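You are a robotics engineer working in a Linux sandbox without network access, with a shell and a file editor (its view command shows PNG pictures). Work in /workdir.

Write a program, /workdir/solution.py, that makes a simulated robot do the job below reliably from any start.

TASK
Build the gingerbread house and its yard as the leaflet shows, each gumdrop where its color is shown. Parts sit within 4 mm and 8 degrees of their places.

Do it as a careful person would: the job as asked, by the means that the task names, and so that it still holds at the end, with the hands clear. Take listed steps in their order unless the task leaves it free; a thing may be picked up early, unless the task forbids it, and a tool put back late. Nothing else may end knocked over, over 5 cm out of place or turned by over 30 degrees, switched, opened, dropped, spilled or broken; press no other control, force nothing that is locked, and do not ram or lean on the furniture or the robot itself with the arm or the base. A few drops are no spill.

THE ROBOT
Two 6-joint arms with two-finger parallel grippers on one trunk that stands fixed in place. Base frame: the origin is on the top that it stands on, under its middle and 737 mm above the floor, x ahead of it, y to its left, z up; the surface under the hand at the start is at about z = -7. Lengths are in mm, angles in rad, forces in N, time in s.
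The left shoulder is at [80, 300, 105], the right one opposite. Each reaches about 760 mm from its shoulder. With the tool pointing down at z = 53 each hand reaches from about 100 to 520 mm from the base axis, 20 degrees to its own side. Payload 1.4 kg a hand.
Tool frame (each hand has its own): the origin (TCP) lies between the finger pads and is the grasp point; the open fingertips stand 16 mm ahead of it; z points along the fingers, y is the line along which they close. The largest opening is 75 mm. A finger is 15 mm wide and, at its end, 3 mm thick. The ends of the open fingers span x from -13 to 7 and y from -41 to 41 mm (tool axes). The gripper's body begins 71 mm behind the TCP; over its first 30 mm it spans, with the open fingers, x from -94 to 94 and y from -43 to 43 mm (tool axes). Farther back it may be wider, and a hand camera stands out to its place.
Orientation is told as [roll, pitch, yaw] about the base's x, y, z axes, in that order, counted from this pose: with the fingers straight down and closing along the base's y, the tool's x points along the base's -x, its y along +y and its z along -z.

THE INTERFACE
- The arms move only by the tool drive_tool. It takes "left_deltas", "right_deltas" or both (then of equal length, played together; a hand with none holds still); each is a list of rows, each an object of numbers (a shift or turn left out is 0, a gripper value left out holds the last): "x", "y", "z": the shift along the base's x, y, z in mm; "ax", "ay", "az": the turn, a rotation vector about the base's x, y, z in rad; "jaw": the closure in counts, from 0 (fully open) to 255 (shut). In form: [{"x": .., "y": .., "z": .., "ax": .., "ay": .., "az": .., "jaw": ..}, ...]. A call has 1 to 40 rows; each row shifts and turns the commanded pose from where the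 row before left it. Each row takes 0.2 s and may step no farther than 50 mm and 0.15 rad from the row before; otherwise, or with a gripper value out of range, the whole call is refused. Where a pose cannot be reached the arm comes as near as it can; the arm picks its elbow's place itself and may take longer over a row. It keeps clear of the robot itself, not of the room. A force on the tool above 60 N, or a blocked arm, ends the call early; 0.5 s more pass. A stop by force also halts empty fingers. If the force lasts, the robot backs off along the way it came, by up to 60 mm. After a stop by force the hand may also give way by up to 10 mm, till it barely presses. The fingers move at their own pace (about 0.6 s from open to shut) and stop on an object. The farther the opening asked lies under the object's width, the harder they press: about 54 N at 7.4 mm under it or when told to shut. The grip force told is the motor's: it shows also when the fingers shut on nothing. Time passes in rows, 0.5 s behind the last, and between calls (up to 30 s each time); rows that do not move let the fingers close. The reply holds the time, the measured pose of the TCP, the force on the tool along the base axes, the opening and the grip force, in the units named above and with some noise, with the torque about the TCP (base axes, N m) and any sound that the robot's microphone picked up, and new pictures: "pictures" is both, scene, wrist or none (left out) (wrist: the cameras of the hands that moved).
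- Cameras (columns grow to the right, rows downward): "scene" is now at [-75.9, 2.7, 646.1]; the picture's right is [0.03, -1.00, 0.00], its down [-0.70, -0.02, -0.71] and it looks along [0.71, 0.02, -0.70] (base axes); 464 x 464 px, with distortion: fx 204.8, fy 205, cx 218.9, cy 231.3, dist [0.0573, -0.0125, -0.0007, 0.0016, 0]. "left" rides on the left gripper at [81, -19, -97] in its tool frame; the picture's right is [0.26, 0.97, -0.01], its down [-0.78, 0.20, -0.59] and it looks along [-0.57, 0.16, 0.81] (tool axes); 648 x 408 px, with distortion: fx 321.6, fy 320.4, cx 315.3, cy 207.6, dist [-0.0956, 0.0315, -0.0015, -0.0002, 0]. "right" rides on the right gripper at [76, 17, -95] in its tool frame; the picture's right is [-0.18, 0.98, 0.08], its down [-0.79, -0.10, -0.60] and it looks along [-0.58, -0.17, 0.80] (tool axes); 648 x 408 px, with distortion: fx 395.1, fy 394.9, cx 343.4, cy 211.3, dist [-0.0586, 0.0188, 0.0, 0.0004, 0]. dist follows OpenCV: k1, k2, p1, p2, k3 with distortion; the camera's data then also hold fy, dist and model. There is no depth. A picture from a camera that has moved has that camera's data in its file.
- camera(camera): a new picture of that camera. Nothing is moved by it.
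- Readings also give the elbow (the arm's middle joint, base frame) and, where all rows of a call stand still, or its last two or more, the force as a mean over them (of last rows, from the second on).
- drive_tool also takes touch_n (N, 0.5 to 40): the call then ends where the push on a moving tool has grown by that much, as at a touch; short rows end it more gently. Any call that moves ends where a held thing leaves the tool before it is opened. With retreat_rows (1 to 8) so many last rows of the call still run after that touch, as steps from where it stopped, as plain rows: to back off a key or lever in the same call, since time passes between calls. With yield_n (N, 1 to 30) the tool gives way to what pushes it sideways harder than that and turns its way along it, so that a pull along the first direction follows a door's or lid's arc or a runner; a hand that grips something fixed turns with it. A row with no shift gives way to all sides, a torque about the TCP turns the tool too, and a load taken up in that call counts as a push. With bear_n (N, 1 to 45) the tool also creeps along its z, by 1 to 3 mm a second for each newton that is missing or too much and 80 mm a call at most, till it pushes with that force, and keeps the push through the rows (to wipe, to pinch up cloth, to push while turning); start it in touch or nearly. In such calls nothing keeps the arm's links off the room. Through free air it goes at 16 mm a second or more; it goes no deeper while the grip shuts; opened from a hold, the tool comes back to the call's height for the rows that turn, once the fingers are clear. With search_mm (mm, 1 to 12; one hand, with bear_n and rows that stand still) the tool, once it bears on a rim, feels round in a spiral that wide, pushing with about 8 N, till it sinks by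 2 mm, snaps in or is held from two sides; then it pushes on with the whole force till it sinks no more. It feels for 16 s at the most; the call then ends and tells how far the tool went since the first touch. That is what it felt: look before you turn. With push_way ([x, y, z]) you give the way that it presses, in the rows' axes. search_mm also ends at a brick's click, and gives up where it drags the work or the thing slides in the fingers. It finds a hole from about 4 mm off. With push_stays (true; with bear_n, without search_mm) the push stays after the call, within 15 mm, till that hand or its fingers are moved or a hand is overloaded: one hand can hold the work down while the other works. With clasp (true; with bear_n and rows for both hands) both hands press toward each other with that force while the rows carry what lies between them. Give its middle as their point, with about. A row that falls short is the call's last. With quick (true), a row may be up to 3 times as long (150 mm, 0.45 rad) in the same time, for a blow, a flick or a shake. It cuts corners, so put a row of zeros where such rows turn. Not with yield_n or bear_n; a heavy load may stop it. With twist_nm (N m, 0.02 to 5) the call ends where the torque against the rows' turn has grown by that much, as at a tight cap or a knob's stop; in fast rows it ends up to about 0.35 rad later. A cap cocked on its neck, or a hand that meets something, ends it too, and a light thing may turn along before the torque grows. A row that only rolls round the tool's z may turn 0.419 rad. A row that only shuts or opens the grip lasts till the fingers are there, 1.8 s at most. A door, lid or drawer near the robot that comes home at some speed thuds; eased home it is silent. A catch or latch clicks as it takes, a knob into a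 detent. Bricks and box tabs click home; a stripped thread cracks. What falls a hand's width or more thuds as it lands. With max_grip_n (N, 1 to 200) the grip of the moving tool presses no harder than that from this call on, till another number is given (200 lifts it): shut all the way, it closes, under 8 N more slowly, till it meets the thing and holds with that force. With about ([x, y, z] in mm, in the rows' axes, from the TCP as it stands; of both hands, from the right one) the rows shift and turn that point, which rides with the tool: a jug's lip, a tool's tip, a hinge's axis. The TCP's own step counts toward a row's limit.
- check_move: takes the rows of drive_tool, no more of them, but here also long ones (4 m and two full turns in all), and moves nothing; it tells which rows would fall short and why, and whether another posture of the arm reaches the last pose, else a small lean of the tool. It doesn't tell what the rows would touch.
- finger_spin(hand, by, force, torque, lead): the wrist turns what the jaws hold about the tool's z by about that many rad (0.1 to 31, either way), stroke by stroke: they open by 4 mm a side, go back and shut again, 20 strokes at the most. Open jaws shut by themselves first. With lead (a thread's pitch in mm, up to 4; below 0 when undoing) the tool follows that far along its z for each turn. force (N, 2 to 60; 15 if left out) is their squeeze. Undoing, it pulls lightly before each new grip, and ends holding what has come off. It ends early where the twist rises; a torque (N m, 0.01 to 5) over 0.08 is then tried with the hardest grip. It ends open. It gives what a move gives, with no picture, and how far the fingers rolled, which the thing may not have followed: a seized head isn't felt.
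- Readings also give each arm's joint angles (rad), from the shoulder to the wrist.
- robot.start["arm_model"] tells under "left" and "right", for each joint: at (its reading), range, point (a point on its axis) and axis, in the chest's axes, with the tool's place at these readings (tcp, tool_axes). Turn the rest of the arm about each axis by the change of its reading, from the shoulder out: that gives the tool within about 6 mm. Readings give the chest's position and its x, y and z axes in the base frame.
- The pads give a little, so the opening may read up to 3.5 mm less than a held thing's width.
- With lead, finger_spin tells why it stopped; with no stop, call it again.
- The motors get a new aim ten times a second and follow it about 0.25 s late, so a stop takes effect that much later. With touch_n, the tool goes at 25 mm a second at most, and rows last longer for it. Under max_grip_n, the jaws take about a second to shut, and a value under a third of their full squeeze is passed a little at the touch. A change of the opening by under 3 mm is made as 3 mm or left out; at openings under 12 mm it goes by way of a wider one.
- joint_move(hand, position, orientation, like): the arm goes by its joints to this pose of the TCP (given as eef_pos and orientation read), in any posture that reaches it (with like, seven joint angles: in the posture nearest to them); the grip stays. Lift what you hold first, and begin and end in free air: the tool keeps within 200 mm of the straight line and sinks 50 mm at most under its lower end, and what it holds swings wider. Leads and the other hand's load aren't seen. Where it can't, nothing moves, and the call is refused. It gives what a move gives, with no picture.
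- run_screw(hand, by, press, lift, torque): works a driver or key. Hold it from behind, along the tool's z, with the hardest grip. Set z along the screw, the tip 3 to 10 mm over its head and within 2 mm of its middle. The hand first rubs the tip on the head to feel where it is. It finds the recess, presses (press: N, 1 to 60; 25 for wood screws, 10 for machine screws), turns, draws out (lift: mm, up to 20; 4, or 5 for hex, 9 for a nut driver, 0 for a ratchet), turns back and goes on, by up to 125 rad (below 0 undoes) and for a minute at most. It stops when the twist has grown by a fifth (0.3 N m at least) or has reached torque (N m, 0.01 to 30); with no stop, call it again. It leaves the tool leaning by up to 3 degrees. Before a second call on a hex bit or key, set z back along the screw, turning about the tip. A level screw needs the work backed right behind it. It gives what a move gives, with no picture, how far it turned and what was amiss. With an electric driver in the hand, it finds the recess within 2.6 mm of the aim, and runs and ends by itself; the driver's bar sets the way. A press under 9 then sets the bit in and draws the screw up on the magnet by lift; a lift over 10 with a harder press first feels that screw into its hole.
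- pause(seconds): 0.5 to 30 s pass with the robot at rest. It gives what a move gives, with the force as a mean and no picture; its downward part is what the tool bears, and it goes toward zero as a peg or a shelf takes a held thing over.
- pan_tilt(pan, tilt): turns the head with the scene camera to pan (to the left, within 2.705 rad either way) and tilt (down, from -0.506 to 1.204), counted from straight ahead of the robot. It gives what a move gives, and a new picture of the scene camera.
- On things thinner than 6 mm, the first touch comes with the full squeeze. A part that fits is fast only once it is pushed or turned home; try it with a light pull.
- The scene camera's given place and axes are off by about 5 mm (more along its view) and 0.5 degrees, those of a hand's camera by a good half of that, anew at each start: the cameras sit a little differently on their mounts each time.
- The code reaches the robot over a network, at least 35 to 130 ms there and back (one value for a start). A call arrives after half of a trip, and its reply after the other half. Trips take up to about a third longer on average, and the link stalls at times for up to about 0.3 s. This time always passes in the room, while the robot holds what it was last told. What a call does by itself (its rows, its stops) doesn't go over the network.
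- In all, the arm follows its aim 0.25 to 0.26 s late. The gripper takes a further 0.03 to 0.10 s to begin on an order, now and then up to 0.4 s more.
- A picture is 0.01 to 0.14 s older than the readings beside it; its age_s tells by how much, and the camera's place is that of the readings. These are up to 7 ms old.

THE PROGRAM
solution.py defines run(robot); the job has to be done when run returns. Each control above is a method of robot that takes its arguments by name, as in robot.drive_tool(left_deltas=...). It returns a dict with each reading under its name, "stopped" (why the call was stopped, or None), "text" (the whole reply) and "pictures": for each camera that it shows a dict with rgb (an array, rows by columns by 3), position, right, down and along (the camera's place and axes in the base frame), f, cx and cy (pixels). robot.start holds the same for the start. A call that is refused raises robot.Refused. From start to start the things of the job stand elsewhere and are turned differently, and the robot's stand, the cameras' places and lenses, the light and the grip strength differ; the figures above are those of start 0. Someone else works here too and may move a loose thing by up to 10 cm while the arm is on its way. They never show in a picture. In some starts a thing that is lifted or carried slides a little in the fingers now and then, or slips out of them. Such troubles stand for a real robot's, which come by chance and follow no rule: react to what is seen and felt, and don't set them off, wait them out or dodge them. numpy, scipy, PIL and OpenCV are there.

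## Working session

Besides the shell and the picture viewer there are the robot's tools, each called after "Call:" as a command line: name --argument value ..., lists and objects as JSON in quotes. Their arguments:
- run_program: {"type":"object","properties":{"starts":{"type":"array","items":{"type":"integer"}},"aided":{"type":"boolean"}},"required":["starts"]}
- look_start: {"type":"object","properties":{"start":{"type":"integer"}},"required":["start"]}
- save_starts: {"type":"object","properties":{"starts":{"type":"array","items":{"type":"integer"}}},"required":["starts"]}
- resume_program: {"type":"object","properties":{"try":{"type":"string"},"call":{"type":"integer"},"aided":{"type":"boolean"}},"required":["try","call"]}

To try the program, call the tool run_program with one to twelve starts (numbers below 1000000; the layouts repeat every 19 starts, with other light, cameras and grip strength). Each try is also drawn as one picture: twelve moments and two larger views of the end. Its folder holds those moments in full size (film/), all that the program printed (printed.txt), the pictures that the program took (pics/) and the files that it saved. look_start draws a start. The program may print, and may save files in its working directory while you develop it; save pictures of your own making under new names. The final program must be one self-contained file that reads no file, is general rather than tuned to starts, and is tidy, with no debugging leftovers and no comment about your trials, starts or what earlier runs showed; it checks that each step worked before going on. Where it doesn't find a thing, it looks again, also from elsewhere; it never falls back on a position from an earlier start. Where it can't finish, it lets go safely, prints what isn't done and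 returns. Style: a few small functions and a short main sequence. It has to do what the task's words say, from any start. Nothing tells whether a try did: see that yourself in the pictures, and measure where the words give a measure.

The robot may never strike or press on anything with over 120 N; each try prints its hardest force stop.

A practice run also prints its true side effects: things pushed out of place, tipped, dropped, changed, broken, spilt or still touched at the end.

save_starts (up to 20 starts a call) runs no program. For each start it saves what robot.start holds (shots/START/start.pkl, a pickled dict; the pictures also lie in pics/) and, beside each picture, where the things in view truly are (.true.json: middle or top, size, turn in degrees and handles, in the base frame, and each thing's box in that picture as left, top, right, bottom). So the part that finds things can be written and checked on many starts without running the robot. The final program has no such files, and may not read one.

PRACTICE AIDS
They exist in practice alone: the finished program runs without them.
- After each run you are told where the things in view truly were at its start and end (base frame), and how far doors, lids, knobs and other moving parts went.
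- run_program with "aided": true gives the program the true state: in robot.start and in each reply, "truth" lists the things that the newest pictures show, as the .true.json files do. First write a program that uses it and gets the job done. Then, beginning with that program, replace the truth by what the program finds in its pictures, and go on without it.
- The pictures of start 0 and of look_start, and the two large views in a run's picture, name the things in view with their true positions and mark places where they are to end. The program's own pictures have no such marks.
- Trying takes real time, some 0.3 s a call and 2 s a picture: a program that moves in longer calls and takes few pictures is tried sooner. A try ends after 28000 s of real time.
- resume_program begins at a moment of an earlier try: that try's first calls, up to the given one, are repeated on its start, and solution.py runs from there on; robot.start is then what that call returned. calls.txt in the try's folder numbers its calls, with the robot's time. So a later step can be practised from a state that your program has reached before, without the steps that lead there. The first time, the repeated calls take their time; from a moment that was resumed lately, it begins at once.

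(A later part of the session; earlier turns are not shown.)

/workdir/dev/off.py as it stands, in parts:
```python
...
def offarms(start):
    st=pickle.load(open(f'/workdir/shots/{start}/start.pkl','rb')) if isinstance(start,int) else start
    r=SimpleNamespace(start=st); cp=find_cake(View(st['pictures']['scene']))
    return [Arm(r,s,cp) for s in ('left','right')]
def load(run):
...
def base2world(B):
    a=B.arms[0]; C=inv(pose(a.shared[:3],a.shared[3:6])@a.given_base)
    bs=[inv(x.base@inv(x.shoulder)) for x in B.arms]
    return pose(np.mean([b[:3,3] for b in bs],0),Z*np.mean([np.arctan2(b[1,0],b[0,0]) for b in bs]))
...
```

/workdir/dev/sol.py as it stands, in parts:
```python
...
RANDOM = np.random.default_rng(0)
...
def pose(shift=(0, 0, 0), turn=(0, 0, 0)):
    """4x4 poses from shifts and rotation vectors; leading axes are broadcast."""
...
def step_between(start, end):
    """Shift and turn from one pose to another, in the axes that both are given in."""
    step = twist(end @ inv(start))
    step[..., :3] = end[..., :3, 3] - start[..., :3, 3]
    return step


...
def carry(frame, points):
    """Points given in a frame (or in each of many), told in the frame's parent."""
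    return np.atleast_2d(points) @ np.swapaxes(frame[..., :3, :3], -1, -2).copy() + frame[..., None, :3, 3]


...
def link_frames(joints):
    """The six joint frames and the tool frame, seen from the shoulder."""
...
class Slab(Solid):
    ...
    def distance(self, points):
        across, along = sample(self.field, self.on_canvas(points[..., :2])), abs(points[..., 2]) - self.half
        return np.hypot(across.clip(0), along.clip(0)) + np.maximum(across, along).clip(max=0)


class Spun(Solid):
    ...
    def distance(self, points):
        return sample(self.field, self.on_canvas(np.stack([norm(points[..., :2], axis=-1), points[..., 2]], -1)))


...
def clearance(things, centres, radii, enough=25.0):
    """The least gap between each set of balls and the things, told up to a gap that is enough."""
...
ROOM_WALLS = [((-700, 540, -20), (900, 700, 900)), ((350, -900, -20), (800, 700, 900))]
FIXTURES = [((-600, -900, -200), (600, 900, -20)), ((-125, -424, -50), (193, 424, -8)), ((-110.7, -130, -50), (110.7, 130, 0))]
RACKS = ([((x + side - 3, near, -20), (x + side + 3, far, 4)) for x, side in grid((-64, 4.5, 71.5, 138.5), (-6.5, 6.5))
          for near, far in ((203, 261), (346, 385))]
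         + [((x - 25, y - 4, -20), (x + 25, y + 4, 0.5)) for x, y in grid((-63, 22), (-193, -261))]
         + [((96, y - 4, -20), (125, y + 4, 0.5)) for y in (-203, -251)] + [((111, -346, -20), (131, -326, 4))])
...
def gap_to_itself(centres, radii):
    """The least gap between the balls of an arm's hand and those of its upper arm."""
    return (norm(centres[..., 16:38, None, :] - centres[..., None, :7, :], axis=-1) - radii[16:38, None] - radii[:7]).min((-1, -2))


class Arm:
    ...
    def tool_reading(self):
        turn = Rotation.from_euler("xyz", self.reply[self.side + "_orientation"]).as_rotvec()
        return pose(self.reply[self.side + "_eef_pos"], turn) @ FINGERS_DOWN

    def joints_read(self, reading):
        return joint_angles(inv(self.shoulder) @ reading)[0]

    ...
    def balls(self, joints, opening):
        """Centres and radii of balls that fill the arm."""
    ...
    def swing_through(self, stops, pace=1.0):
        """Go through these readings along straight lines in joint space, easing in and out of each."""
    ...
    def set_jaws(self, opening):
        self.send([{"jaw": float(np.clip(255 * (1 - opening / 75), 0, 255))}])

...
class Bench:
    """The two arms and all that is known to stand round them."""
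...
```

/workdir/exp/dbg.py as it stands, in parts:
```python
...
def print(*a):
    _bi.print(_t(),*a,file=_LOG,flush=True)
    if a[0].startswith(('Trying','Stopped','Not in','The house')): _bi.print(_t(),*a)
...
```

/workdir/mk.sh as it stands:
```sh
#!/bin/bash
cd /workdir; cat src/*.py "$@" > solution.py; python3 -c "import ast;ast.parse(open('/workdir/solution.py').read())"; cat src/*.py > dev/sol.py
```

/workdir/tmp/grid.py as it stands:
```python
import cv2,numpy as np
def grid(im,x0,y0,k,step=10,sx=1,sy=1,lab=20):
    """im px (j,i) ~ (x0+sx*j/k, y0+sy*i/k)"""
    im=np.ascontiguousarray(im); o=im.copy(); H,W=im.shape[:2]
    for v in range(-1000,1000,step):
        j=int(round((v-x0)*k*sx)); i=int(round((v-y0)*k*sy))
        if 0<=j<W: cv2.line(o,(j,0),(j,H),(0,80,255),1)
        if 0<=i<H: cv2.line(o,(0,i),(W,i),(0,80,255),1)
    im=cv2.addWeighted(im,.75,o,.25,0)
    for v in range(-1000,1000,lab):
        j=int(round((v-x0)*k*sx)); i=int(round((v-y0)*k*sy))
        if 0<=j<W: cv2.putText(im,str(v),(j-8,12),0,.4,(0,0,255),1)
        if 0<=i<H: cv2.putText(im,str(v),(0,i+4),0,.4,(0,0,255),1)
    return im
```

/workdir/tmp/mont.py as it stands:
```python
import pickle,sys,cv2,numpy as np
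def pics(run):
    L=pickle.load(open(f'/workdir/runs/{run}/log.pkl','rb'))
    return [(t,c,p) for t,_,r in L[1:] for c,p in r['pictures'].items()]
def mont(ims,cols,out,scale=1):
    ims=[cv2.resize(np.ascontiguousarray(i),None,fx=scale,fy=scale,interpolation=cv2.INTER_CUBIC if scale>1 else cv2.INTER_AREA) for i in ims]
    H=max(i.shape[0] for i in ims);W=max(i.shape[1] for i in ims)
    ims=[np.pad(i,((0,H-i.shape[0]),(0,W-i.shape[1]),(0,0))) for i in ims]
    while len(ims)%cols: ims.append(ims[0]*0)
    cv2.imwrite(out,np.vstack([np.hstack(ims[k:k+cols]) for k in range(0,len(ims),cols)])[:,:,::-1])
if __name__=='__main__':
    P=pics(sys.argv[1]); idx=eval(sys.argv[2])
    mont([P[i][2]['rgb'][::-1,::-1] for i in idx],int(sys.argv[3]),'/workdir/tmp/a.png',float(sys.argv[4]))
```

View /workdir/tmp/a.png

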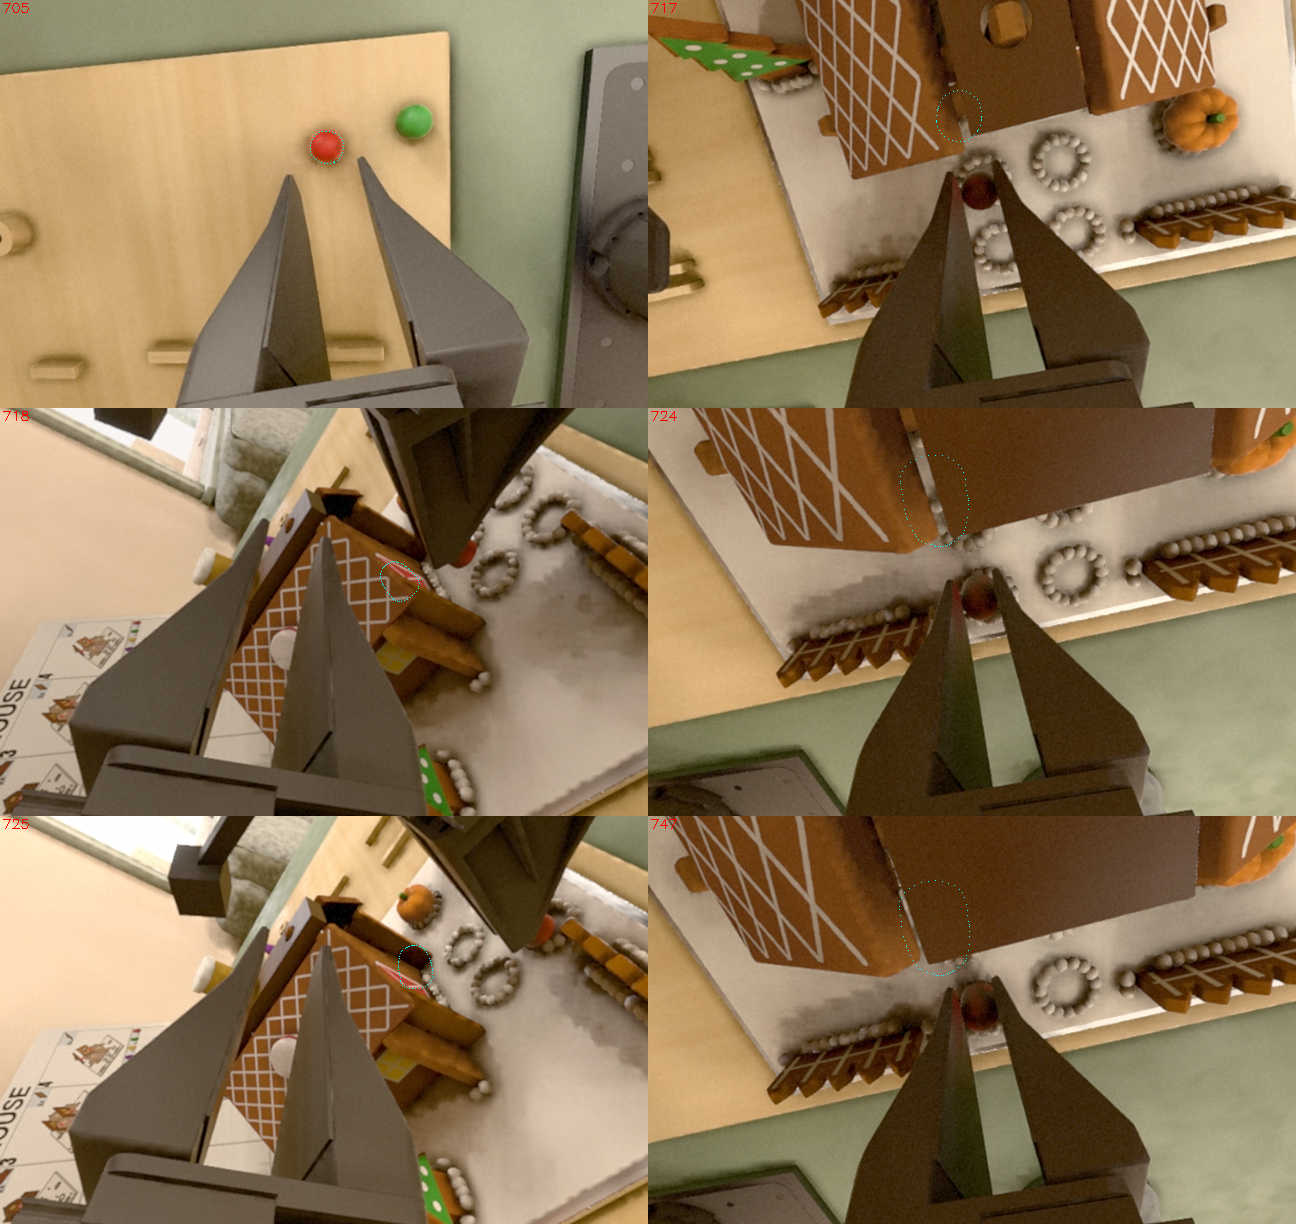

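```bash
cd /workdir && cat > tmp/t30.py <<'E'
import sys; sys.path[:0]=['dev','tmp']
from off import *
for run in ('028_start45','028_start50','028_start48'):
    B,S,V=load(run); seen=0
    C=base2world(B)
    for n,(c,tag,kw,r) in enumerate(B.D[5],1):
        if c=='drive_tool' and "robot's body" in r['text']:
            side='left' if 'left hand out' in r['text'] else 'right'; a=B.arms[side=='right']; a.reply=r
            j=a.joints_read(a.tool_reading()); cs,rs=a.balls(j,a.opening)
            g=[(t.shape.distance(carry(inv(t.pose),cs))-rs) for t in B.fixtures[len(FIXTURES+RACKS+ROOM_WALLS):][:5]]
            seen+=1
            if seen<6: print(run,n,tag,side,'j',j,'tcp',r[side+'_eef_pos'],[(int(x[3:].argmin())+3,round(x[3:].min())) for x in g],'self %.0f'%gap_to_itself(cs,rs))
E
OMP_NUM_THREADS=1 python3 tmp/t30.py; grep -l "robot's body" runs/*/log.txt runs/*/printed.txt 2>/dev/null | head; ls exp
```

```text
028_start45 776 take green gumdrop right j [-1.27 -0.42  1.04 -0.48  0.58  1.28] tcp [144.3, -381.7, 21.3] [(6, 123), (6, 478), (19, 25), (3, 466), (34, 24)] self 22
028_start45 790 take green gumdrop right j [-1.28 -0.45  1.04 -0.49  0.59  1.23] tcp [144.6, -380.8, 22.8] [(6, 116), (6, 470), (34, 20), (3, 463), (34, 26)] self 17
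028_start45 804 take green gumdrop right j [-1.25 -0.46  1.05 -0.51  0.59  1.18] tcp [148.4, -381.8, 22.4] [(6, 114), (6, 468), (34, 17), (3, 462), (34, 25)] self 14
028_start45 818 take green gumdrop right j [-1.28 -0.43  1.03 -0.47  0.59  1.28] tcp [143.7, -381.3, 23.2] [(6, 121), (6, 475), (19, 24), (3, 465), (34, 26)] self 21
028_start45 832 take green gumdrop right j [-1.25 -0.43  1.03 -0.49  0.59  1.24] tcp [148.5, -381.6, 23.1] [(6, 121), (6, 476), (34, 23), (3, 465), (34, 25)] self 20
028_start50 594 inspect tree left j [-1.47  0.02  0.24 -0.49 -0.26  0.42] tcp [29.6, 3.8, 131.7] [(35, 19), (3, 52), (185, 197), (3, 172), (185, 206)] self 117
028_start50 595 inspect tree left j [-1.47  0.02  0.24 -0.49 -0.26  0.42] tcp [30.0, 3.7, 131.6] [(35, 19), (3, 52), (185, 197), (3, 172), (185, 206)] self 117
028_start50 597 inspect tree left j [-1.44  0.03  0.27 -0.5  -0.27  0.41] tcp [35.3, 9.8, 119.1] [(35, 24), (3, 52), (185, 199), (3, 172), (185, 197)] self 112
028_start50 598 inspect tree left j [-1.44  0.03  0.27 -0.5  -0.27  0.41] tcp [35.4, 9.9, 119.1] [(35, 24), (3, 52), (185, 199), (3, 172), (185, 198)] self 112
028_start50 600 inspect tree left j [-1.43  0.04  0.28 -0.51 -0.27  0.4 ] tcp [38.9, 9.2, 117.0] [(35, 26), (3, 52), (185, 198), (3, 172), (185, 196)] self 112
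028_start48 673 put pumpkin left j [-1.49  0.22  0.3  -0.99  0.52  0.45] tcp [158.9, -80.7, 70.3] [(10, 24), (3, 48), (185, 118), (3, 167), (116, 112)] self 205
028_start48 674 put pumpkin left j [-1.49  0.22  0.3  -1.    0.52  0.45] tcp [159.0, -80.6, 70.3] [(10, 24), (3, 48), (185, 118), (3, 167), (116, 112)] self 205
028_start48 820 inspect red gumdrop right j [ 1.51  0.23  0.31 -0.41 -0.02  1.75] tcp [124.6, -5.7, 48.2] [(10, 31), (15, 151), (3, 48), (16, 170), (3, 165)] self 168
028_start48 821 inspect red gumdrop right j [ 1.51  0.23  0.32 -0.41 -0.02  1.75] tcp [124.6, -7.0, 46.4] [(10, 31), (15, 150), (3, 48), (15, 168), (3, 165)] self 167
028_start48 825 inspect red gumdrop right j [ 1.51  0.23  0.33 -0.42 -0.03  1.76] tcp [127.1, -8.6, 45.7] [(10, 32), (15, 152), (3, 48), (15, 169), (3, 165)] self 166
runs/028_start45/log.txt
runs/028_start48/log.txt
runs/028_start50/log.txt
runs/010_start22/printed.txt
runs/010_start8/printed.txt
runs/016_start48/printed.txt
common.py
dbg.py
e1.py
e10.py
e2.py
e3.py
e4.py
e5.py
e6.py
e7.py
e8.py
e9.py
log.py
rec.py
```

```bash
cd /workdir && grep -h "robot's body" runs/010_start22/printed.txt runs/016_start48/printed.txt | cut -c1-500 | head -4; python3 - <<'E'
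import pickle
for s in (45,48,39,50):
    D=pickle.load(open(f'/workdir/runs/028_start{s}/shots.pkl','rb'))
    L=[r for c,t,k,r in D[5] if c=='check_move']
    print({r['text'][:700] for r in L}, L[0].keys())
E
grep -l check_move exp/*; grep -h -A12 "check_move" exp/e[1-5].py | head -40
```

```text
40 0 20 (array([ 1.64,  0.35,  0.27, -0.62, -0.  , -0.  ]), np.float64(0.3617866238506715)) right hand would fall short: row 1 (row 1: the arm would meet the robot's body; short by 39.0 mm and 0.14 rad; no clear posture reaches the last pose from here)
100 -150 20 (array([ 1.31, -0.19,  0.86, -0.66, -0.  , -0.  ]), np.float64(0.6260230617941303)) right hand would fall short: row 1 (row 1: the arm would meet the robot's body; short by 120.0 mm and 0.489 rad; no clear posture reaches the last pose from here; it does with the tool turned by [-0.0
137 -200 20 (array([ 0.92, -0.32,  0.95, -0.63, -0.  , -0.  ]), np.float64(0.5345419458492051)) right hand would fall short: row 1 (row 1: the arm would meet the robot's body; short by 107.0 mm and 0.384 rad; no clear posture reaches the last pose from here; it does with the tool turned by [-0.3
160 -250 20 (array([ 0.47, -0.39,  0.99, -0.6 , -0.  , -0.  ]), np.float64(0.4927527967602945)) right hand would fall short: row 1 (row 1: the arm would meet the robot's body; short by 95.0 mm and 0.279 rad; no clear posture reaches the last pose from here; it does with the tool turned by [-0.48
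{'every row is in reach'} dict_keys(['stopped', 'text', 'every row is in reach'])
{'every row is in reach'} dict_keys(['stopped', 'text', 'every row is in reach'])
{'every row is in reach'} dict_keys(['stopped', 'text', 'every row is in reach'])
{'every row is in reach'} dict_keys(['stopped', 'text', 'every row is in reach'])
exp/e4.py
exp/e9.py
        r=robot.check_move(**{a.side+'_deltas':[dict(zip(("x", "y", "z", "ax", "ay", "az"), map(float, s))) for s in step_between(T[:-1],T[1:])]})
        out.append((a.side,path,r['text']))
    _pk.dump(out,open('self.pkl','wb'))
    TAG[0]='close'; B.unexplored=B.unexplored[:1]
    Wc=inv(pose([301,-104,12],np.radians(-5)*Z)); loc=lambda p:carry(Wc,[p])[0]/1.03
    B.unexplored.append(Thing(Block((-200, -520, -20), (220, 0, 18))))
    for a,p,w,d in ((L,(250,285,45),(1,0,-.5),150),(R,(161,-491,25),(0,-1,-.2),110),(R,(161,-491,25),(1,-1,-.2),110),(R,(317,-520,13),(1,-1,-.2),100),(R,(249,-458,17),(1,-1,-.2),100),(R,(297,-351,22),(0,0,-1),190),(R,(383,-327,17),(0,0,-1),190),(R,(297,-351,22),(1,0,-.2),120)):
        try: B.look(a,loc(p),w,d)
        except Trouble as e: print(e)
```

```bash
cd /workdir && head -22 exp/e9.py; ls runs/*/self.pkl; python3 - <<'E'
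import pickle,glob
for f in glob.glob('/workdir/runs/*/self.pkl')[:1]:
    L=pickle.load(open(f,'rb')); print(len(L))
    for s,p,t in L[:6]: print(s,len(p),t[:420])
E
```

```text
def main(robot):
    B=Bench(robot); rng=np.random.default_rng(1); OUT=[]; CH=[]
    for arm in B.arms:
        arm.swing_through([arm.joints + (0, -0.35, 0.1, -0.15, 0, 0), arm.parked]); arm.set_jaws(0)
    for rep in range(6):
        a=B.arms[rep%2]; o=B.other(a); B.park(o)
        while True:
            t=pose(rng.uniform((-80,-80,70),(70,80,130)),rng.normal(0,.3,3)*(1,1,0))@turned(Z,rng.uniform(-3,3))@FINGERS_DOWN
            j,m=a.reach(t)
            if m>.15 and B.gaps(a,j)>24: break
        a.swing_through(B.route(a,j))
        for i in range(30):
            if i: j=j+rng.normal(0,1,6)*rng.choice((.002,.006,.015)); a.follow(j[None])
            q1=a.joints; t1=a.reply['time']
            if i%3==0: a.send([{}]*5)
            OUT.append((rep,j,q1,a.joints,t1,a.reply['time']))
        J=rng.uniform((-1.7,-.5,-1.1,-1.8,-1.2,-2),(1.7,1.6,1.2,-.1,1.2,2),(6000,6)); c,r=o.balls(J,0)
        g=clearance([a.as_thing()],c,r,130); k=np.flatnonzero((g>0)&(g<110)&(clearance(B.fixtures,c[:,3:],r[3:])>10))[:70]
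        for i in k:
            st=step_between(o.aim,o.shoulder@link_frames(J[i])[6])
            try: tx=robot.check_move(**{o.side+'_deltas':[dict(zip(("x","y","z","ax","ay","az"),map(float,st)))]})['text']
            except robot.Refused as e: tx='refused '+str(e)
runs/014_start22/self.pkl
150
left 31 every row is in reach
right 31 every row is in reach
left 31 every row is in reach
right 31 right hand would fall short: row 27, 28, 29, 30 (row 27: the arm would meet the robot's body; short by 8.0 mm and 0.035 rad; no clear posture reaches the last pose from here; it does with the tool turned by [-0.401, 0.332, 0.105] rad about the base axes)
left 31 every row is in reach
right 31 right hand would fall short: row 21, 22, 23, 24, 25, 26, 27, 28, 29, 30 (row 21: the arm would meet the robot's body; short by 13.0 mm and 0.052 rad; no clear posture reaches the last pose from here; it does with the tool turned by [0.227, -0.175, -0.436] rad about the base axes)
```

```bash
cd /workdir && cat > exp/e11.py <<'E'
def main(robot):
    B=Bench(robot); rng=np.random.default_rng(1); out=[]
    for arm in B.arms:
        arm.swing_through([arm.joints + (0, -0.35, 0.1, -0.15, 0, 0), arm.parked])
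    body=B.fixtures[len(FIXTURES+RACKS+ROOM_WALLS):][:5]; t0=_time.time()
    for opening in (4,30):
        for a in B.arms: a.set_jaws(opening)
        for a in B.arms:
            J=rng.uniform((-1.68,-1.0,-1.1,-2.2,-1.3,-2),(1.68,1.6,1.45,-.06,1.3,2),(20000,6)); c,r=a.balls(J,opening)
            ok=(c[:,3:,2]-r[3:]).min(1)>-22; J,c=J[ok],c[ok]
            own=(1,3) if a.side=='left' else (2,4); oth=(2,4) if a.side=='left' else (1,3)
            G=np.array([clearance(body[:1],c[:,3:],r[3:],60),clearance([body[i] for i in own],c[:,7:],r[7:],60),clearance([body[i] for i in oth],c[:,3:],r[3:],60),gap_to_itself(c,r)])
            for w,n in enumerate((70,50,30,30)):
                k=np.flatnonzero((G[w]>-15)&(G[w]<15)&(G.argmin(0)==w))[:n]
                for i in k:
                    s=1-(1-np.arange(1,41)/40)**1.8
                    path=a.joints+np.outer(s,J[i]-a.joints)
                    T=np.r_[[a.aim],a.shoulder@link_frames(path)[:,6]]
                    try: tx=robot._r.check_move(**{a.side+'_deltas':[dict(zip(("x", "y", "z", "ax", "ay", "az"), map(float, s))) for s in step_between(T[:-1],T[1:])]})['text']
                    except robot.Refused as e: tx='refused '+str(e)
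                    out.append((a.side,opening,w,path,tx))
                print('done',a.side,w,len(k),_time.time()-t0)
    _pk.dump(out,open('self.pkl','wb'))
E
./mk.sh exp/dbg.py exp/e11.py
```

```text
(no output)
```

Call:
run_program --starts '[45]' --aided true

```text
start 45: the program ran to its end; ended at 46 s after 718 calls; force stops 0; side effects: none; picture: runs/029_start45/film.png
truly, at the start (base frame, mm): gingerbread gable middle [388.0, 158.0, 63.0], turned 85.0 degrees; gingerbread wall middle [285.0, 166.0, 41.0], turned 81.0 degrees; gingerbread fence middle [390.0, 306.0, 25.0], turned 100.0 degrees; gingerbread tree middle [262.0, 339.0, 44.0], turned 87.0 degrees; gingerbread roof middle [254.0, -271.0, 27.0], turned 89.0 degrees; gingerbread gable middle [491.0, 160.0, 63.0], turned 95.0 degrees; gingerbread wall middle [320.0, 169.0, 41.0], turned 90.0 degrees; gingerbread fence middle [459.0, 310.0, 25.0], turned 73.0 degrees; gingerbread tree middle [344.0, 309.0, 44.0], turned 87.0 degrees; gingerbread roof middle [344.0, -294.0, 27.0], turned 91.0 degrees; chocolate ridge middle [431.0, -284.0, 22.0], turned 82.0 degrees; wafer chimney middle [188.0, -329.0, 30.0], turned 130.0 degrees; red gumdrop middle [480.0, -445.0, 18.0], turned -43.0 degrees; yellow gumdrop middle [402.0, -467.0, 18.0], turned -4.0 degrees; purple gumdrop middle [361.0, -379.0, 18.0], turned 143.0 degrees; marzipan pumpkin middle [294.0, -407.0, 22.0], turned 162.0 degrees
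truly, at the end (base frame, mm): gingerbread gable middle [388.0, 158.0, 63.0], turned 85.0 degrees; gingerbread wall middle [285.0, 166.0, 41.0], turned 81.0 degrees; gingerbread fence middle [390.0, 306.0, 25.0], turned 100.0 degrees; gingerbread tree middle [262.0, 339.0, 44.0], turned 87.0 degrees; gingerbread roof middle [254.0, -271.0, 27.0], turned 89.0 degrees; gingerbread gable middle [491.0, 160.0, 63.0], turned 95.0 degrees; gingerbread wall middle [320.0, 169.0, 41.0], turned 90.0 degrees; gingerbread fence middle [459.0, 310.0, 25.0], turned 73.0 degrees; gingerbread tree middle [344.0, 309.0, 44.0], turned 87.0 degrees; gingerbread roof middle [344.0, -294.0, 27.0], turned 91.0 degrees; chocolate ridge middle [431.0, -284.0, 22.0], turned 82.0 degrees; wafer chimney middle [188.0, -329.0, 30.0], turned 130.0 degrees; red gumdrop middle [480.0, -445.0, 18.0], turned -43.0 degrees; yellow gumdrop middle [402.0, -467.0, 18.0], turned -4.0 degrees; purple gumdrop middle [361.0, -379.0, 18.0], turned 143.0 degrees; marzipan pumpkin middle [294.0, -407.0, 22.0], turned 162.0 degrees
```

```bash
cd /workdir; cat > tmp/t31.py <<'E'
import sys,re; sys.path[:0]=['dev','tmp']
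from off import *
from collections import Counter
L=pickle.load(open('runs/029_start45/self.pkl','rb')); D=pickle.load(open('runs/029_start45/shots.pkl','rb'))
A=dict(zip(('left','right'),offarms(D[1])))
print(Counter((w,re.sub(r'[\d.]+','',(re.findall(r'\(row \d+: ([^;]*)',t) or [t[:30]])[0])) for s,o,w,p,t in L))
def balls(s,o,j):
    a=A[s]; a.frames=lambda j:a.shoulder@link_frames(j); return a.balls(j,o)
OK=[];HIT=[]
for s,o,w,p,t in L:
    m=re.search(r"\(row (\d+): the arm would meet the robot's body; short by ([\d.]+) mm",t)
    if m:
        k=int(m[1])-1; T=link_frames(p)[:,6,:3,3]; d=norm(T[:k+1]-T[k],axis=1); f=np.interp(-float(m[2]),-d,np.arange(k+1))
        j=np.array([np.interp(f,np.arange(40),c) for c in p.T]); HIT.append((s,o,w,j,*balls(s,o,j)))
    elif 'every' in t: OK.append((s,o,w,p[-1],*balls(s,o,p[5::2])))
pickle.dump((OK,HIT),open('tmp/hit.pkl','wb'))
R=np.array([(i,norm(c[i,:2])-r[i],*c[i],r[i]) for s,o,w,j,c,r in HIT if w==0 for i in [(norm(c[:,:2],axis=1)-r).argmin()]])
print(len(R)); np.set_printoptions(precision=0); print(R[np.argsort(R[:,4])][::3])
E
OMP_NUM_THREADS=1 python3 tmp/t31.py
```

```text
Counter({(0, 'every row is in reach'): 256, (1, 'every row is in reach'): 170, (3, 'every row is in reach'): 103, (2, 'the arm would meet the other arm'): 50, (2, 'every row is in reach'): 49, (1, "the arm would meet the robot's body"): 30, (0, 'the arm would meet the other arm'): 19, (3, "the arm would meet the robot's body"): 17, (2, "the arm would meet the robot's body"): 13, (0, "the arm would meet the robot's body"): 4, (0, "the arm can't take that pose from this posture"): 1})
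4
[[ 34.  31.  54.  16.  50.  25.]
 [ 34.  49.  57. -47. 634.  25.]]
```

```bash
cd /workdir && cat > tmp/t32.py <<'E'
import sys,re; sys.path[:0]=['dev','tmp']
from off import *
OK,HIT=pickle.load(open('tmp/hit.pkl','rb'))
np.set_printoptions(precision=0)
R=np.array([(i,norm(c[i,:2])-r[i],*c[i],r[i]) for s,o,w,j,cc,r in OK if w==0 for c in cc[-1:] for i in [(norm(c[:,:2],axis=1)-r).argmin()]])
for z in range(0,800,50):
    k=R[(R[:,4]>=z)&(R[:,4]<z+50)]
    if len(k): print(z,len(k),k[k[:,1].argmin()],np.median(k[:,1]).round())
for s,o,w,j,c,r in HIT:
    sy=1 if s=='left' else -1
    f=lambda xy,a=0:(lambda i:np.r_[i,norm(c[i,:2]-xy)-r[i],c[i]-np.r_[xy,0],r[i]])(a+(np.hypot(norm(c[:,:2]-xy,axis=1),(c[:,2]-(150 if xy[0] else 900)).clip(0))-r)[a:].argmin())
    print(w,o,'pole',f((0,0))[:5],'own',f((80,300*sy),7),'other',f((80,-300*sy))[:5],'self',gap_to_itself(c,r).round())
E
OMP_NUM_THREADS=1 python3 tmp/t32.py
```

```text
50 4 [ 34.  37.  25. -57.  59.  25.] 54.0
100 7 [ 14.  24.  71.  10. 108.  48.] 32.0
150 14 [ 15.  -2.  49.  11. 167.  52.] 20.0
200 15 [118.  -1.  -1.   0. 240.   2.] 33.0
250 17 [ 28.  -9.  12.   0. 276.  21.] 41.0
300 70 [ 76.  10.  14.   3. 300.   5.] 57.0
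350 17 [  9.  -6.  38.   1. 356.  44.] 24.0
400 14 [ 28.  -7.  14.  -4. 423.  21.] 18.0
450 17 [ 28.  -3.  16.   8. 461.  21.] 28.0
500 19 [ 15.   3.  55.  -4. 519.  52.] 26.0
550 19 [103.   5.  14.   1. 570.   9.] 51.0
600 30 [ 15.  -3.  48.  -6. 619.  52.] 57.0
650 5 [ 27.  22.  38. -20. 672.  21.] 76.0
700 6 [123.  17.  19.  -3. 713.   2.] 58.0
750 2 [ 34.  45.  44.  54. 765.  25.] 52.0
0 4 pole [34. 31. 54. 16. 50.] own [   9.  117.    9. -161.  331.   44.] other [185. 186.  68. 184. 138.] self 203.0
1 4 pole [  6. 203.  58. 238. 356.] own [34. 68.  5. 92. 65. 25.] other [  5. 510. -21. 551. 314.] self 20.0
1 4 pole [185. 239. 182. 171.  98.] own [ 34.  64.  72.  53. 111.  25.] other [185. 471. 102. 471.  98.] self 26.0
1 4 pole [ 15. 142. 109. 161. 170.] own [ 14.  48.  14. -95. 189.  48.] other [ 15. 410.  29. 461. 170.] self 3.0
1 4 pole [128. 126.   4. 127.  66.] own [ 35.  63. -44. -71. 157.  20.] other [185. 406.  11. 417.  64.] self 9.0
1 4 pole [ 34.  76.  15. 100. 233.] own [  14.   65.   32. -108.  163.   48.] other [ 34. 381. -65. 400. 233.] self 30.0
2 4 pole [ 10.  41.  85.  -8. 312.] own [   7.  147.   -5. -191.  380.   44.] other [185.  74.   4.  85. 125.] self 222.0
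2 4 pole [  9.  22.  64.  13. 259.] own [   8.  218.  -16. -262.  297.   44.] other [31. 79. 27. 96. 76.] self 228.0
2 4 pole [ 10.  39.  83.  -8. 315.] own [   7.  146.   -6. -190.  381.   44.] other [185.  42.   6.  52. 166.] self 268.0
3 4 pole [ 34. 190.  72. 202. 194.] own [ 19.  79.  76. -65. 113.  21.] other [ 16. 468.  76. 484. 122.] self 28.0
3 4 pole [ 15. 152. 108. 172. 215.] own [ 14.  36.  12. -83. 199.  48.] other [ 15. 421.  28. 472. 215.] self 2.0
3 4 pole [  6. 222.  20. 264. 358.] own [ 16.  78.  54.  82. 146.  21.] other [  4. 540. -42. 580. 274.] self 35.0
3 4 pole [  6. 169. -47. 206. 313.] own [ 19.  55.  31.  70. 119.  21.] other [   6.  479. -127.  506.  313.] self 6.0
3 4 pole [ 16. 185. 101. 179. 138.] own [ 97.  63.   5. -72. 116.   9.] other [ 15. 405. 132. 438. 156.] self 14.0
3 4 pole [ 15.  97. 102. 108. 145.] own [ 19.  78. -42. -90. 105.  21.] other [ 15. 357.  22. 408. 145.] self 12.0
0 4 pole [ 34.  49.  57. -47. 634.] own [   7.  165. -131.  162.  331.   44.] other [   7.  413. -131. -438.  331.] self 244.0
1 4 pole [ 38.  87.  41. -78. 104.] own [ 14.  64.  77.  81. 143.  48.] other [  38.  379.  -39. -378.  104.] self 36.0
1 4 pole [185. 106.  64. -97.  93.] own [34. 61. 72. 47. 71. 25.] other [  15.  361.  102. -400.  136.] self 26.0
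1 4 pole [   6.  188.  -26. -229.  334.] own [ 19.  49.  44. -54. 112.  21.] other [   5.  508.  -89. -543.  296.] self 2.0
1 4 pole [  27.  149.  134. -104.   96.] own [ 34.  78.   3. 103. 196.  25.] other [  15.  355.  143. -381.  137.] self 9.0
1 4 pole [   6.  223.   50. -260.  362.] own [ 34.  82. -42. -99.  74.  25.] other [   4.  538.  -25. -580.  276.] self 22.0
1 4 pole [  15.  122.   93. -147.  197.] own [ 14.  58.   3. 105. 183.  48.] other [  15.  395.   13. -447.  197.] self 23.0
1 4 pole [  19.  192.  153. -148.  135.] own [34. 53. 11. 77. 96. 25.] other [  31.  408.  109. -415.  172.] self -1.0
1 4 pole [ 185.  129.   94. -102.  118.] own [ 34. 100. 114.  50. 145.  25.] other [  15.  351.  116. -385.  189.] self 58.0
2 4 pole [ 34.  94.  47. 110. 111.] own [  7. 148.  35. 189. 369.  44.] other [ 38.  67.  27. -62.  61.] self 274.0
2 4 pole [  9.  91. 132. -28. 290.] own [  7. 171.  36. 212. 355.  44.] other [  34.   99.    6. -124.   53.] self 276.0
2 4 pole [  7.  40.  81. -24. 307.] own [  7. 232.   1. 276. 307.  44.] other [  15.   60.   17. -111.  102.] self 143.0
2 4 pole [ 34.  78.  49.  91. 198.] own [  7. 196.  38. 237. 341.  44.] other [111.  69.  12. -79.  84.] self 172.0
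2 4 pole [  6. 130. 162. -58. 208.] own [  7. 243.  95. 271. 263.  44.] other [ 42.  63.  32. -56.  63.] self 128.0
3 4 pole [111.  84.  40. -85. 201.] own [ 34.  51. -58.  49. 140.  25.] other [ 185.  371.  -21. -381.  185.] self -3.0
3 4 pole [  38.  200.  128. -155.   89.] own [ 34.  30. -30.  46. 170.  25.] other [  42.  454.   58. -452.   91.] self -11.0
3 4 pole [   6.  189.  -64. -222.  310.] own [ 16.  52.  40. -60. 130.  21.] other [   5.  508. -121. -536.  276.] self 8.0
3 4 pole [   6.  227.    4. -269.  355.] own [ 34.  42.  16. -65. 134.  25.] other [   3.  549.  -39. -589.  230.] self -2.0
3 4 pole [  34.  114.   55. -128.  222.] own [ 24.  87.  26. 105.  95.  21.] other [  12.  385.  128. -409.  190.] self 29.0
3 4 pole [  15.  128.  134. -120.  229.] own [ 34.   0.  25.  -4. 187.  25.] other [  15.  372.   54. -420.  229.] self -11.0
1 30 pole [112. 134. 124.  54.  94.] own [ 11.  22.  49. -45. 246.  44.] other [116. 352.  52. 350. 102.] self 29.0
1 30 pole [  6. 260.  59. 296. 368.] own [ 14. 111.  21. 157. 138.  48.] other [  2. 570. -17. 612. 193.] self 53.0
1 30 pole [112. 128.  63. 113.  52.] own [ 34.  67. -32. -86. 165.  25.] other [116. 408.  -7. 410.  47.] self 18.0
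1 30 pole [  6. 211.  18. 252. 356.] own [ 34.  49. -34.  66. 152.  25.] other [  4. 533. -43. 573. 272.] self -3.0
1 30 pole [  0. 283.  69. 318. 105.] own [ 24. 105.  -3. 126.  92.  21.] other [  0. 576. -11. 618. 105.] self 44.0
1 30 pole [  6. 129.  33. 168. 319.] own [ 34.  69.  83.  44. 107.  25.] other [  6. 428. -47. 468. 319.] self 30.0
1 30 pole [111. 150.  98. 128. 146.] own [34. 46. 71. -7. 68. 25.] other [111. 418.  18. 428. 146.] self 13.0
1 30 pole [ 15.  71.  98.  75. 142.] own [122.  70.  44. -56.  44.   2.] other [ 15. 323.  18. 375. 142.] self 32.0
1 30 pole [ 34.  70.  49.  81. 105.] own [ 41.  87.  36. -80.  53.   2.] other [ 15. 340. 101. 379. 178.] self 57.0
1 30 pole [ 34. 256. 119. 255. 119.] own [ 34.  35.  39. -45. 119.  25.] other [112. 523. 159. 500.  41.] self 2.0
1 30 pole [  6. 136. -37. 175. 300.] own [ 14.  43.  42.  81. 190.  48.] other [   6.  447. -117.  475.  300.] self 16.0
2 30 pole [ 10.  94. 135.  26. 286.] own [   7.  136.   29. -178.  376.   44.] other [42. 79. 27. 76. 63.] self 269.0
3 30 pole [ 15. 122.  75. 157. 126.] own [ 14.  51. -10. -98. 148.  48.] other [ 15. 405.  -5. 457. 126.] self 1.0
3 30 pole [  6. 250.  46. 288. 366.] own [ 28.  56.  11.  77. 106.  21.] other [  2. 563. -15. 605. 192.] self 2.0
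0 30 pole [ 15.  38. -37. -83. 622.] own [   7.  186. -110.  202.  320.   44.] other [   7.  368. -110. -398.  320.] self 264.0
0 30 pole [ 34.   1.  25.   6. 121.] own [  7. 136. -26. 178. 390.  44.] other [  15.  114.  -34. -163.  240.] self 184.0
1 30 pole [ 15.  74.  84. -94. 218.] own [ 34.  80.  80.  68. 136.  25.] other [  15.  342.    4. -394.  218.] self 40.0
1 30 pole [   7.  260.    7. -304.  387.] own [ 34.  26.  12. -50. 168.  25.] other [   0.  556.   -0. -598.  105.] self -3.0
1 30 pole [  15.  182.  188. -138.  253.] own [112.  60.  23.  57.  92.   2.] other [  15.  399.  108. -438.  253.] self 42.0
1 30 pole [  34.  201.  108. -199.   67.] own [ 12.  22.  61.  25. 212.  44.] other [  38.  440.  150. -416.   47.] self 39.0
1 30 pole [  15.  125.  145. -100.  215.] own [34. 47. 21. 69. 84. 25.] other [  15.  354.   65. -400.  215.] self -3.0
1 30 pole [  15.  120.   99. -141.  273.] own [ 34.  55.  13.  78. 102.  25.] other [  15.  389.   19. -441.  273.] self -1.0
2 30 pole [  7. 108. 141. -57. 332.] own [  7. 206.  61. 243. 332.  44.] other [ 82.  83.  18. -86.  78.] self 175.0
2 30 pole [ 11.  38.  82.   8. 233.] own [  8. 175.  -5. 219. 335.  44.] other [ 34.  71.  24. -93.  73.] self 257.0
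2 30 pole [  8.  59. 101. -19. 337.] own [  7. 194.  15. 237. 343.  44.] other [ 15.  57.  54. -95. 240.] self 184.0
2 30 pole [  7.  66. 107. -25. 300.] own [  7. 233.  27. 275. 300.  44.] other [ 15.  54.  69. -81. 147.] self 183.0
3 30 pole [   6.  164.   54. -199.  340.] own [ 27.  64.  -8. -84. 156.  21.] other [   6.  458.  -26. -499.  340.] self 20.0
3 30 pole [  31.  158.  138. -114.  107.] own [ 34.  55.  65.  47. 196.  25.] other [  15.  372.  154. -395.  143.] self -1.0
3 30 pole [   0.  284.   62. -320.  105.] own [ 34.  64.  33. -83. 123.  25.] other [   0.  578.  -18. -620.  105.] self 5.0
```

```bash
cd /workdir && cat > tmp/t30.py <<'E'
import sys; sys.path[:0]=['dev','tmp']
from off import *
np.set_printoptions(precision=0)
for run,ns in (('028_start45',(776,804)),('028_start50',(594,600)),('028_start48',(673,820))):
    D=pickle.load(open(f'runs/{run}/shots.pkl','rb')); A=offarms(D[1])
    for n in ns:
            r=D[5][n-1][3]
            side='left' if 'left hand out' in r['text'] else 'right'; a=A[side=='right']; a.reply=r; a.frames=lambda j:a.shoulder@link_frames(j)
            j=a.joints_read(a.tool_reading()); c,rs=a.balls(j,a.opening)
            print(run,n,side,'elbow',r[side+'_elbow'],'jr',r[side+'_joint angles'],*[(i,c[i]) for i in (7,12,14,15,16,31,34,38)])
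print(D[1]['arm_model']['left'])
E
OMP_NUM_THREADS=1 python3 tmp/t30.py | sed 's/array//g'; python3 - <<'E'
import cv2,glob
fs=sorted(glob.glob('/workdir/runs/028_start50/film/*')); print(fs[-3:])
E
```

```text
028_start45 776 right elbow [33.9, -215.9, 346.1] jr [-1.271, -0.422, 0.0, 2.608, 1.089, 0.988, -1.281] (7, ([  49., -265.,  383.])) (12, ([ 103., -440.,  253.])) (14, ([ 100., -431.,  180.])) (15, ([ 115., -479.,  177.])) (16, ([ 118., -430.,   87.])) (31, ([ 169., -386.,  132.])) (34, ([  14., -385.,   75.])) (38, ([ 148., -366.,   11.]))
028_start45 804 right elbow [30.0, -207.9, 342.2] jr [-1.253, -0.459, 0.0, 2.618, 1.059, 0.983, -1.183] (7, ([  45., -255.,  380.])) (12, ([ 104., -433.,  255.])) (14, ([ 102., -428.,  182.])) (15, ([ 118., -475.,  182.])) (16, ([ 119., -428.,   88.])) (31, ([ 174., -387.,  133.])) (34, ([  19., -376.,   77.])) (38, ([ 153., -364.,   13.]))
028_start50 594 left elbow [62.1, 275.9, 368.9] jr [1.471, 0.017, 0.0, 1.81, 1.077, 1.314, 0.415] (7, ([ 66., 241., 422.])) (12, ([ 87.,  24., 365.])) (14, ([ 89.,   7., 293.])) (15, ([ 94., -40., 309.])) (16, ([ 33.,   1., 217.])) (31, ([106., -31., 207.])) (34, ([ -3., 106., 229.])) (38, ([ 33.,   8., 115.]))
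028_start50 600 left elbow [64.1, 271.0, 369.0] jr [1.433, 0.037, 0.0, 1.848, 1.065, 1.3, 0.403] (7, ([ 69., 233., 420.])) (12, ([ 99.,  22., 350.])) (14, ([101.,   8., 278.])) (15, ([107., -40., 291.])) (16, ([ 43.,   3., 202.])) (31, ([118., -27., 190.])) (34, ([  5., 106., 218.])) (38, ([ 42.,  14., 100.]))
028_start48 673 left elbow [67.1, 222.0, 362.9] jr [1.485, 0.222, 0.0, 1.876, 0.574, 2.091, 0.449] (7, ([ 71., 175., 404.])) (12, ([ 87., -19., 291.])) (14, ([ 90., -52., 225.])) (15, ([ 94., -95., 252.])) (16, ([104., -79., 135.])) (31, ([169., -87., 183.])) (34, ([56.,  4., 98.])) (38, ([172., -77.,  59.]))
028_start48 820 right elbow [64.9, -220.1, 362.1] jr [1.511, 0.23, 0.0, 1.887, 1.155, 1.593, -1.754] (7, ([  68., -172.,  403.])) (12, ([ 79.,  20., 286.])) (14, ([ 79.,  11., 213.])) (15, ([ 82.,  61., 211.])) (16, ([106.,  29., 124.])) (31, ([ 51., -30., 131.])) (34, ([211.,   4., 157.])) (38, ([130., -21.,  36.]))
{'at': [0.00646, 0.45029, 0.0, 1.31912, 1.40464, 1.56818, 0.00803], 'range': [[-2.58309, 3.01942], [-1.53589, 2.05949], [0.0, 0.0], [0.03491, 3.05433], [-1.53589, 1.53589], [0.03491, 3.10669], [-2.05949, 2.05949]], 'point': [[60.0, 300.0, -40.9], [80.0, 299.8, 0.0], [80.0, 299.8, 0.0], [194.9, 299.1, 237.7], [446.9, 297.4, 248.2], [484.0, 297.2, 172.9], [443.4, 297.4, 138.9]], 'axis': [[0.0, 0.0, -1.0], [0.0065, 1.0, 0.0], [0.0, 0.0, 0.0], [0.0065, 1.0, 0.0], [0.0065, 1.0, 0.0], [0.9995, -0.0065, -0.0325], [0.0325, 0.0024, 0.9995]], 'slides': [False, False, False, False, False, False, False], 'tcp': [395.1, 297.0, 9.4], 'tool_axes': [[-0.9995, -0.0015, 0.0325], [-0.0015, 1.0, -0.0023], [-0.0325, -0.0024, -0.9995]]}
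['/workdir/runs/028_start50/film/09_905s.png', '/workdir/runs/028_start50/film/10_1008s.png', '/workdir/runs/028_start50/film/11_1149s.png']
```

View /workdir/runs/028_start48/film.png

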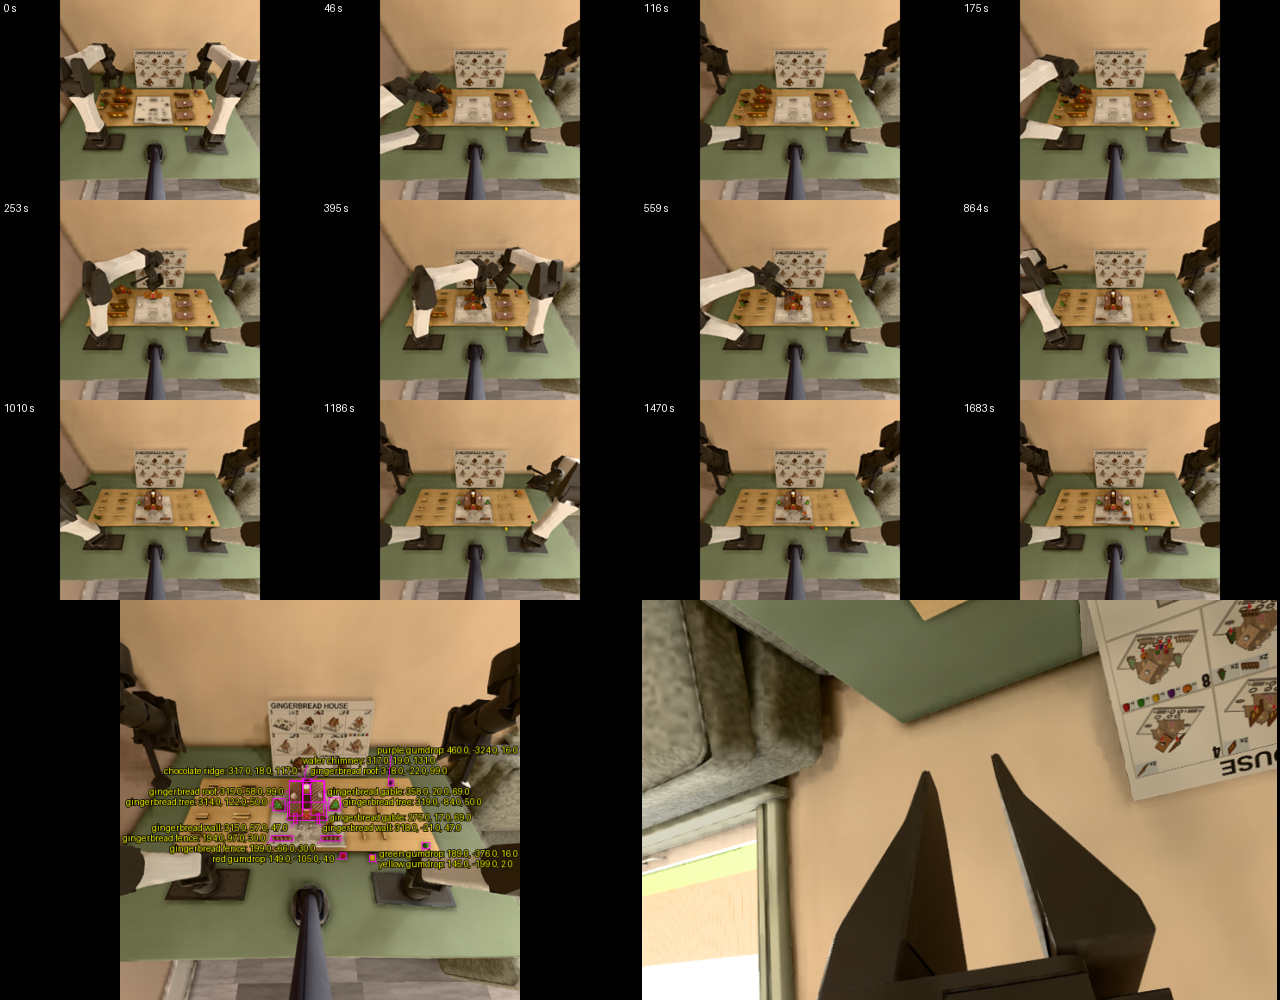

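```bash
cd /workdir && cat > tmp/t33.py <<'E'
import sys,re; sys.path[:0]=['dev','tmp']
from off import *
from scipy.optimize import least_squares
OK,HIT=pickle.load(open('tmp/hit.pkl','rb'))
np.set_printoptions(precision=0)
H=[h for h in HIT if h[2] in(1,3)]; O=[(s,o,w,j,c[-1],r) for s,o,w,j,c,r in OK if w in (1,3)]
def loc(L):
    F=np.array([pose((60,300 if s=='left' else -300,105))@link_frames(j) for s,o,w,j,c,r in L]); return F,np.array([x[4] for x in L])
r=H[0][5]; grp=np.r_[[0]*13,1,1,2,[3]*16,4,4,5,6,6,6,[7]*(len(r)-38)]
def gaps(p,F,c,full=False):
    b0=np.array([(0,0,-85),(0,0,-45),(20,p[0],0),(20,-p[0],0)]); B=np.concatenate([carry(F[:,0],b0),c[:,1:7]],1); R=np.r_[p[1],p[2],p[3],p[3],[p[4]]*6]
    g=(norm(c[:,12:,None]-B[:,None],axis=-1)-R-(r+np.r_[p[5:8],0,p[8:12]][grp])[12:,None])
    return g if full else g.min((1,2))
h,o=loc(H),loc(O)
f=lambda p:np.r_[gaps(p,*h),gaps(p,*o).clip(max=0),.05*(p-p0)]
best=None
for k in range(20):
    p0=np.r_[10,55,55,55,45,[0]*7]+0.
    s=least_squares(f,p0+RANDOM.normal(0,10,12),loss='soft_l1',f_scale=4)
    if best is None or s.cost<best.cost: best=s
p=best.x; print(p); g=gaps(p,*h,True)
print([(int(x.min()),int(x.argmin()//10+12),int(x.argmin()%10)) for x in sorted(g,key=np.min)]); print(np.sort(gaps(p,*o))[:30])
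E
OMP_NUM_THREADS=1 python3 tmp/t33.py
```

```text
[  1.  83.  55.  46.  38.   0. -19.   0. -13.  -8.   7.   7.]
[(-8, 42, 0), (-6, 95, 3), (-4, 31, 3), (-3, 128, 0), (-2, 19, 3), (-2, 28, 2), (-2, 23, 3), (-1, 24, 3), (-1, 123, 2), (0, 112, 0), (0, 35, 4), (0, 112, 0), (0, 34, 2), (0, 34, 5), (1, 34, 3), (1, 19, 2), (1, 35, 3), (1, 35, 2), (1, 34, 3), (2, 34, 2), (2, 34, 3), (3, 16, 3), (6, 35, 4), (6, 34, 0), (7, 35, 2), (7, 19, 3), (8, 34, 4), (10, 38, 0), (11, 19, 2), (14, 43, 0), (15, 34, 0), (15, 34, 0), (16, 34, 0), (16, 35, 3), (17, 112, 0), (18, 35, 3), (19, 19, 2), (19, 38, 0), (20, 185, 0), (21, 34, 5), (21, 34, 0), (23, 31, 0), (23, 28, 0), (26, 38, 0), (28, 185, 0), (29, 43, 0), (32, 28, 0)]
[-28. -27. -23. -20. -20. -17. -16. -15. -14. -13. -13.  -8.  -7.  -7.  -5.  -5.  -5.  -5.  -5.  -4.  -3.  -3.  -3.  -3.  -2.  -2.  -2.  -1.  -1.  -1.]
```

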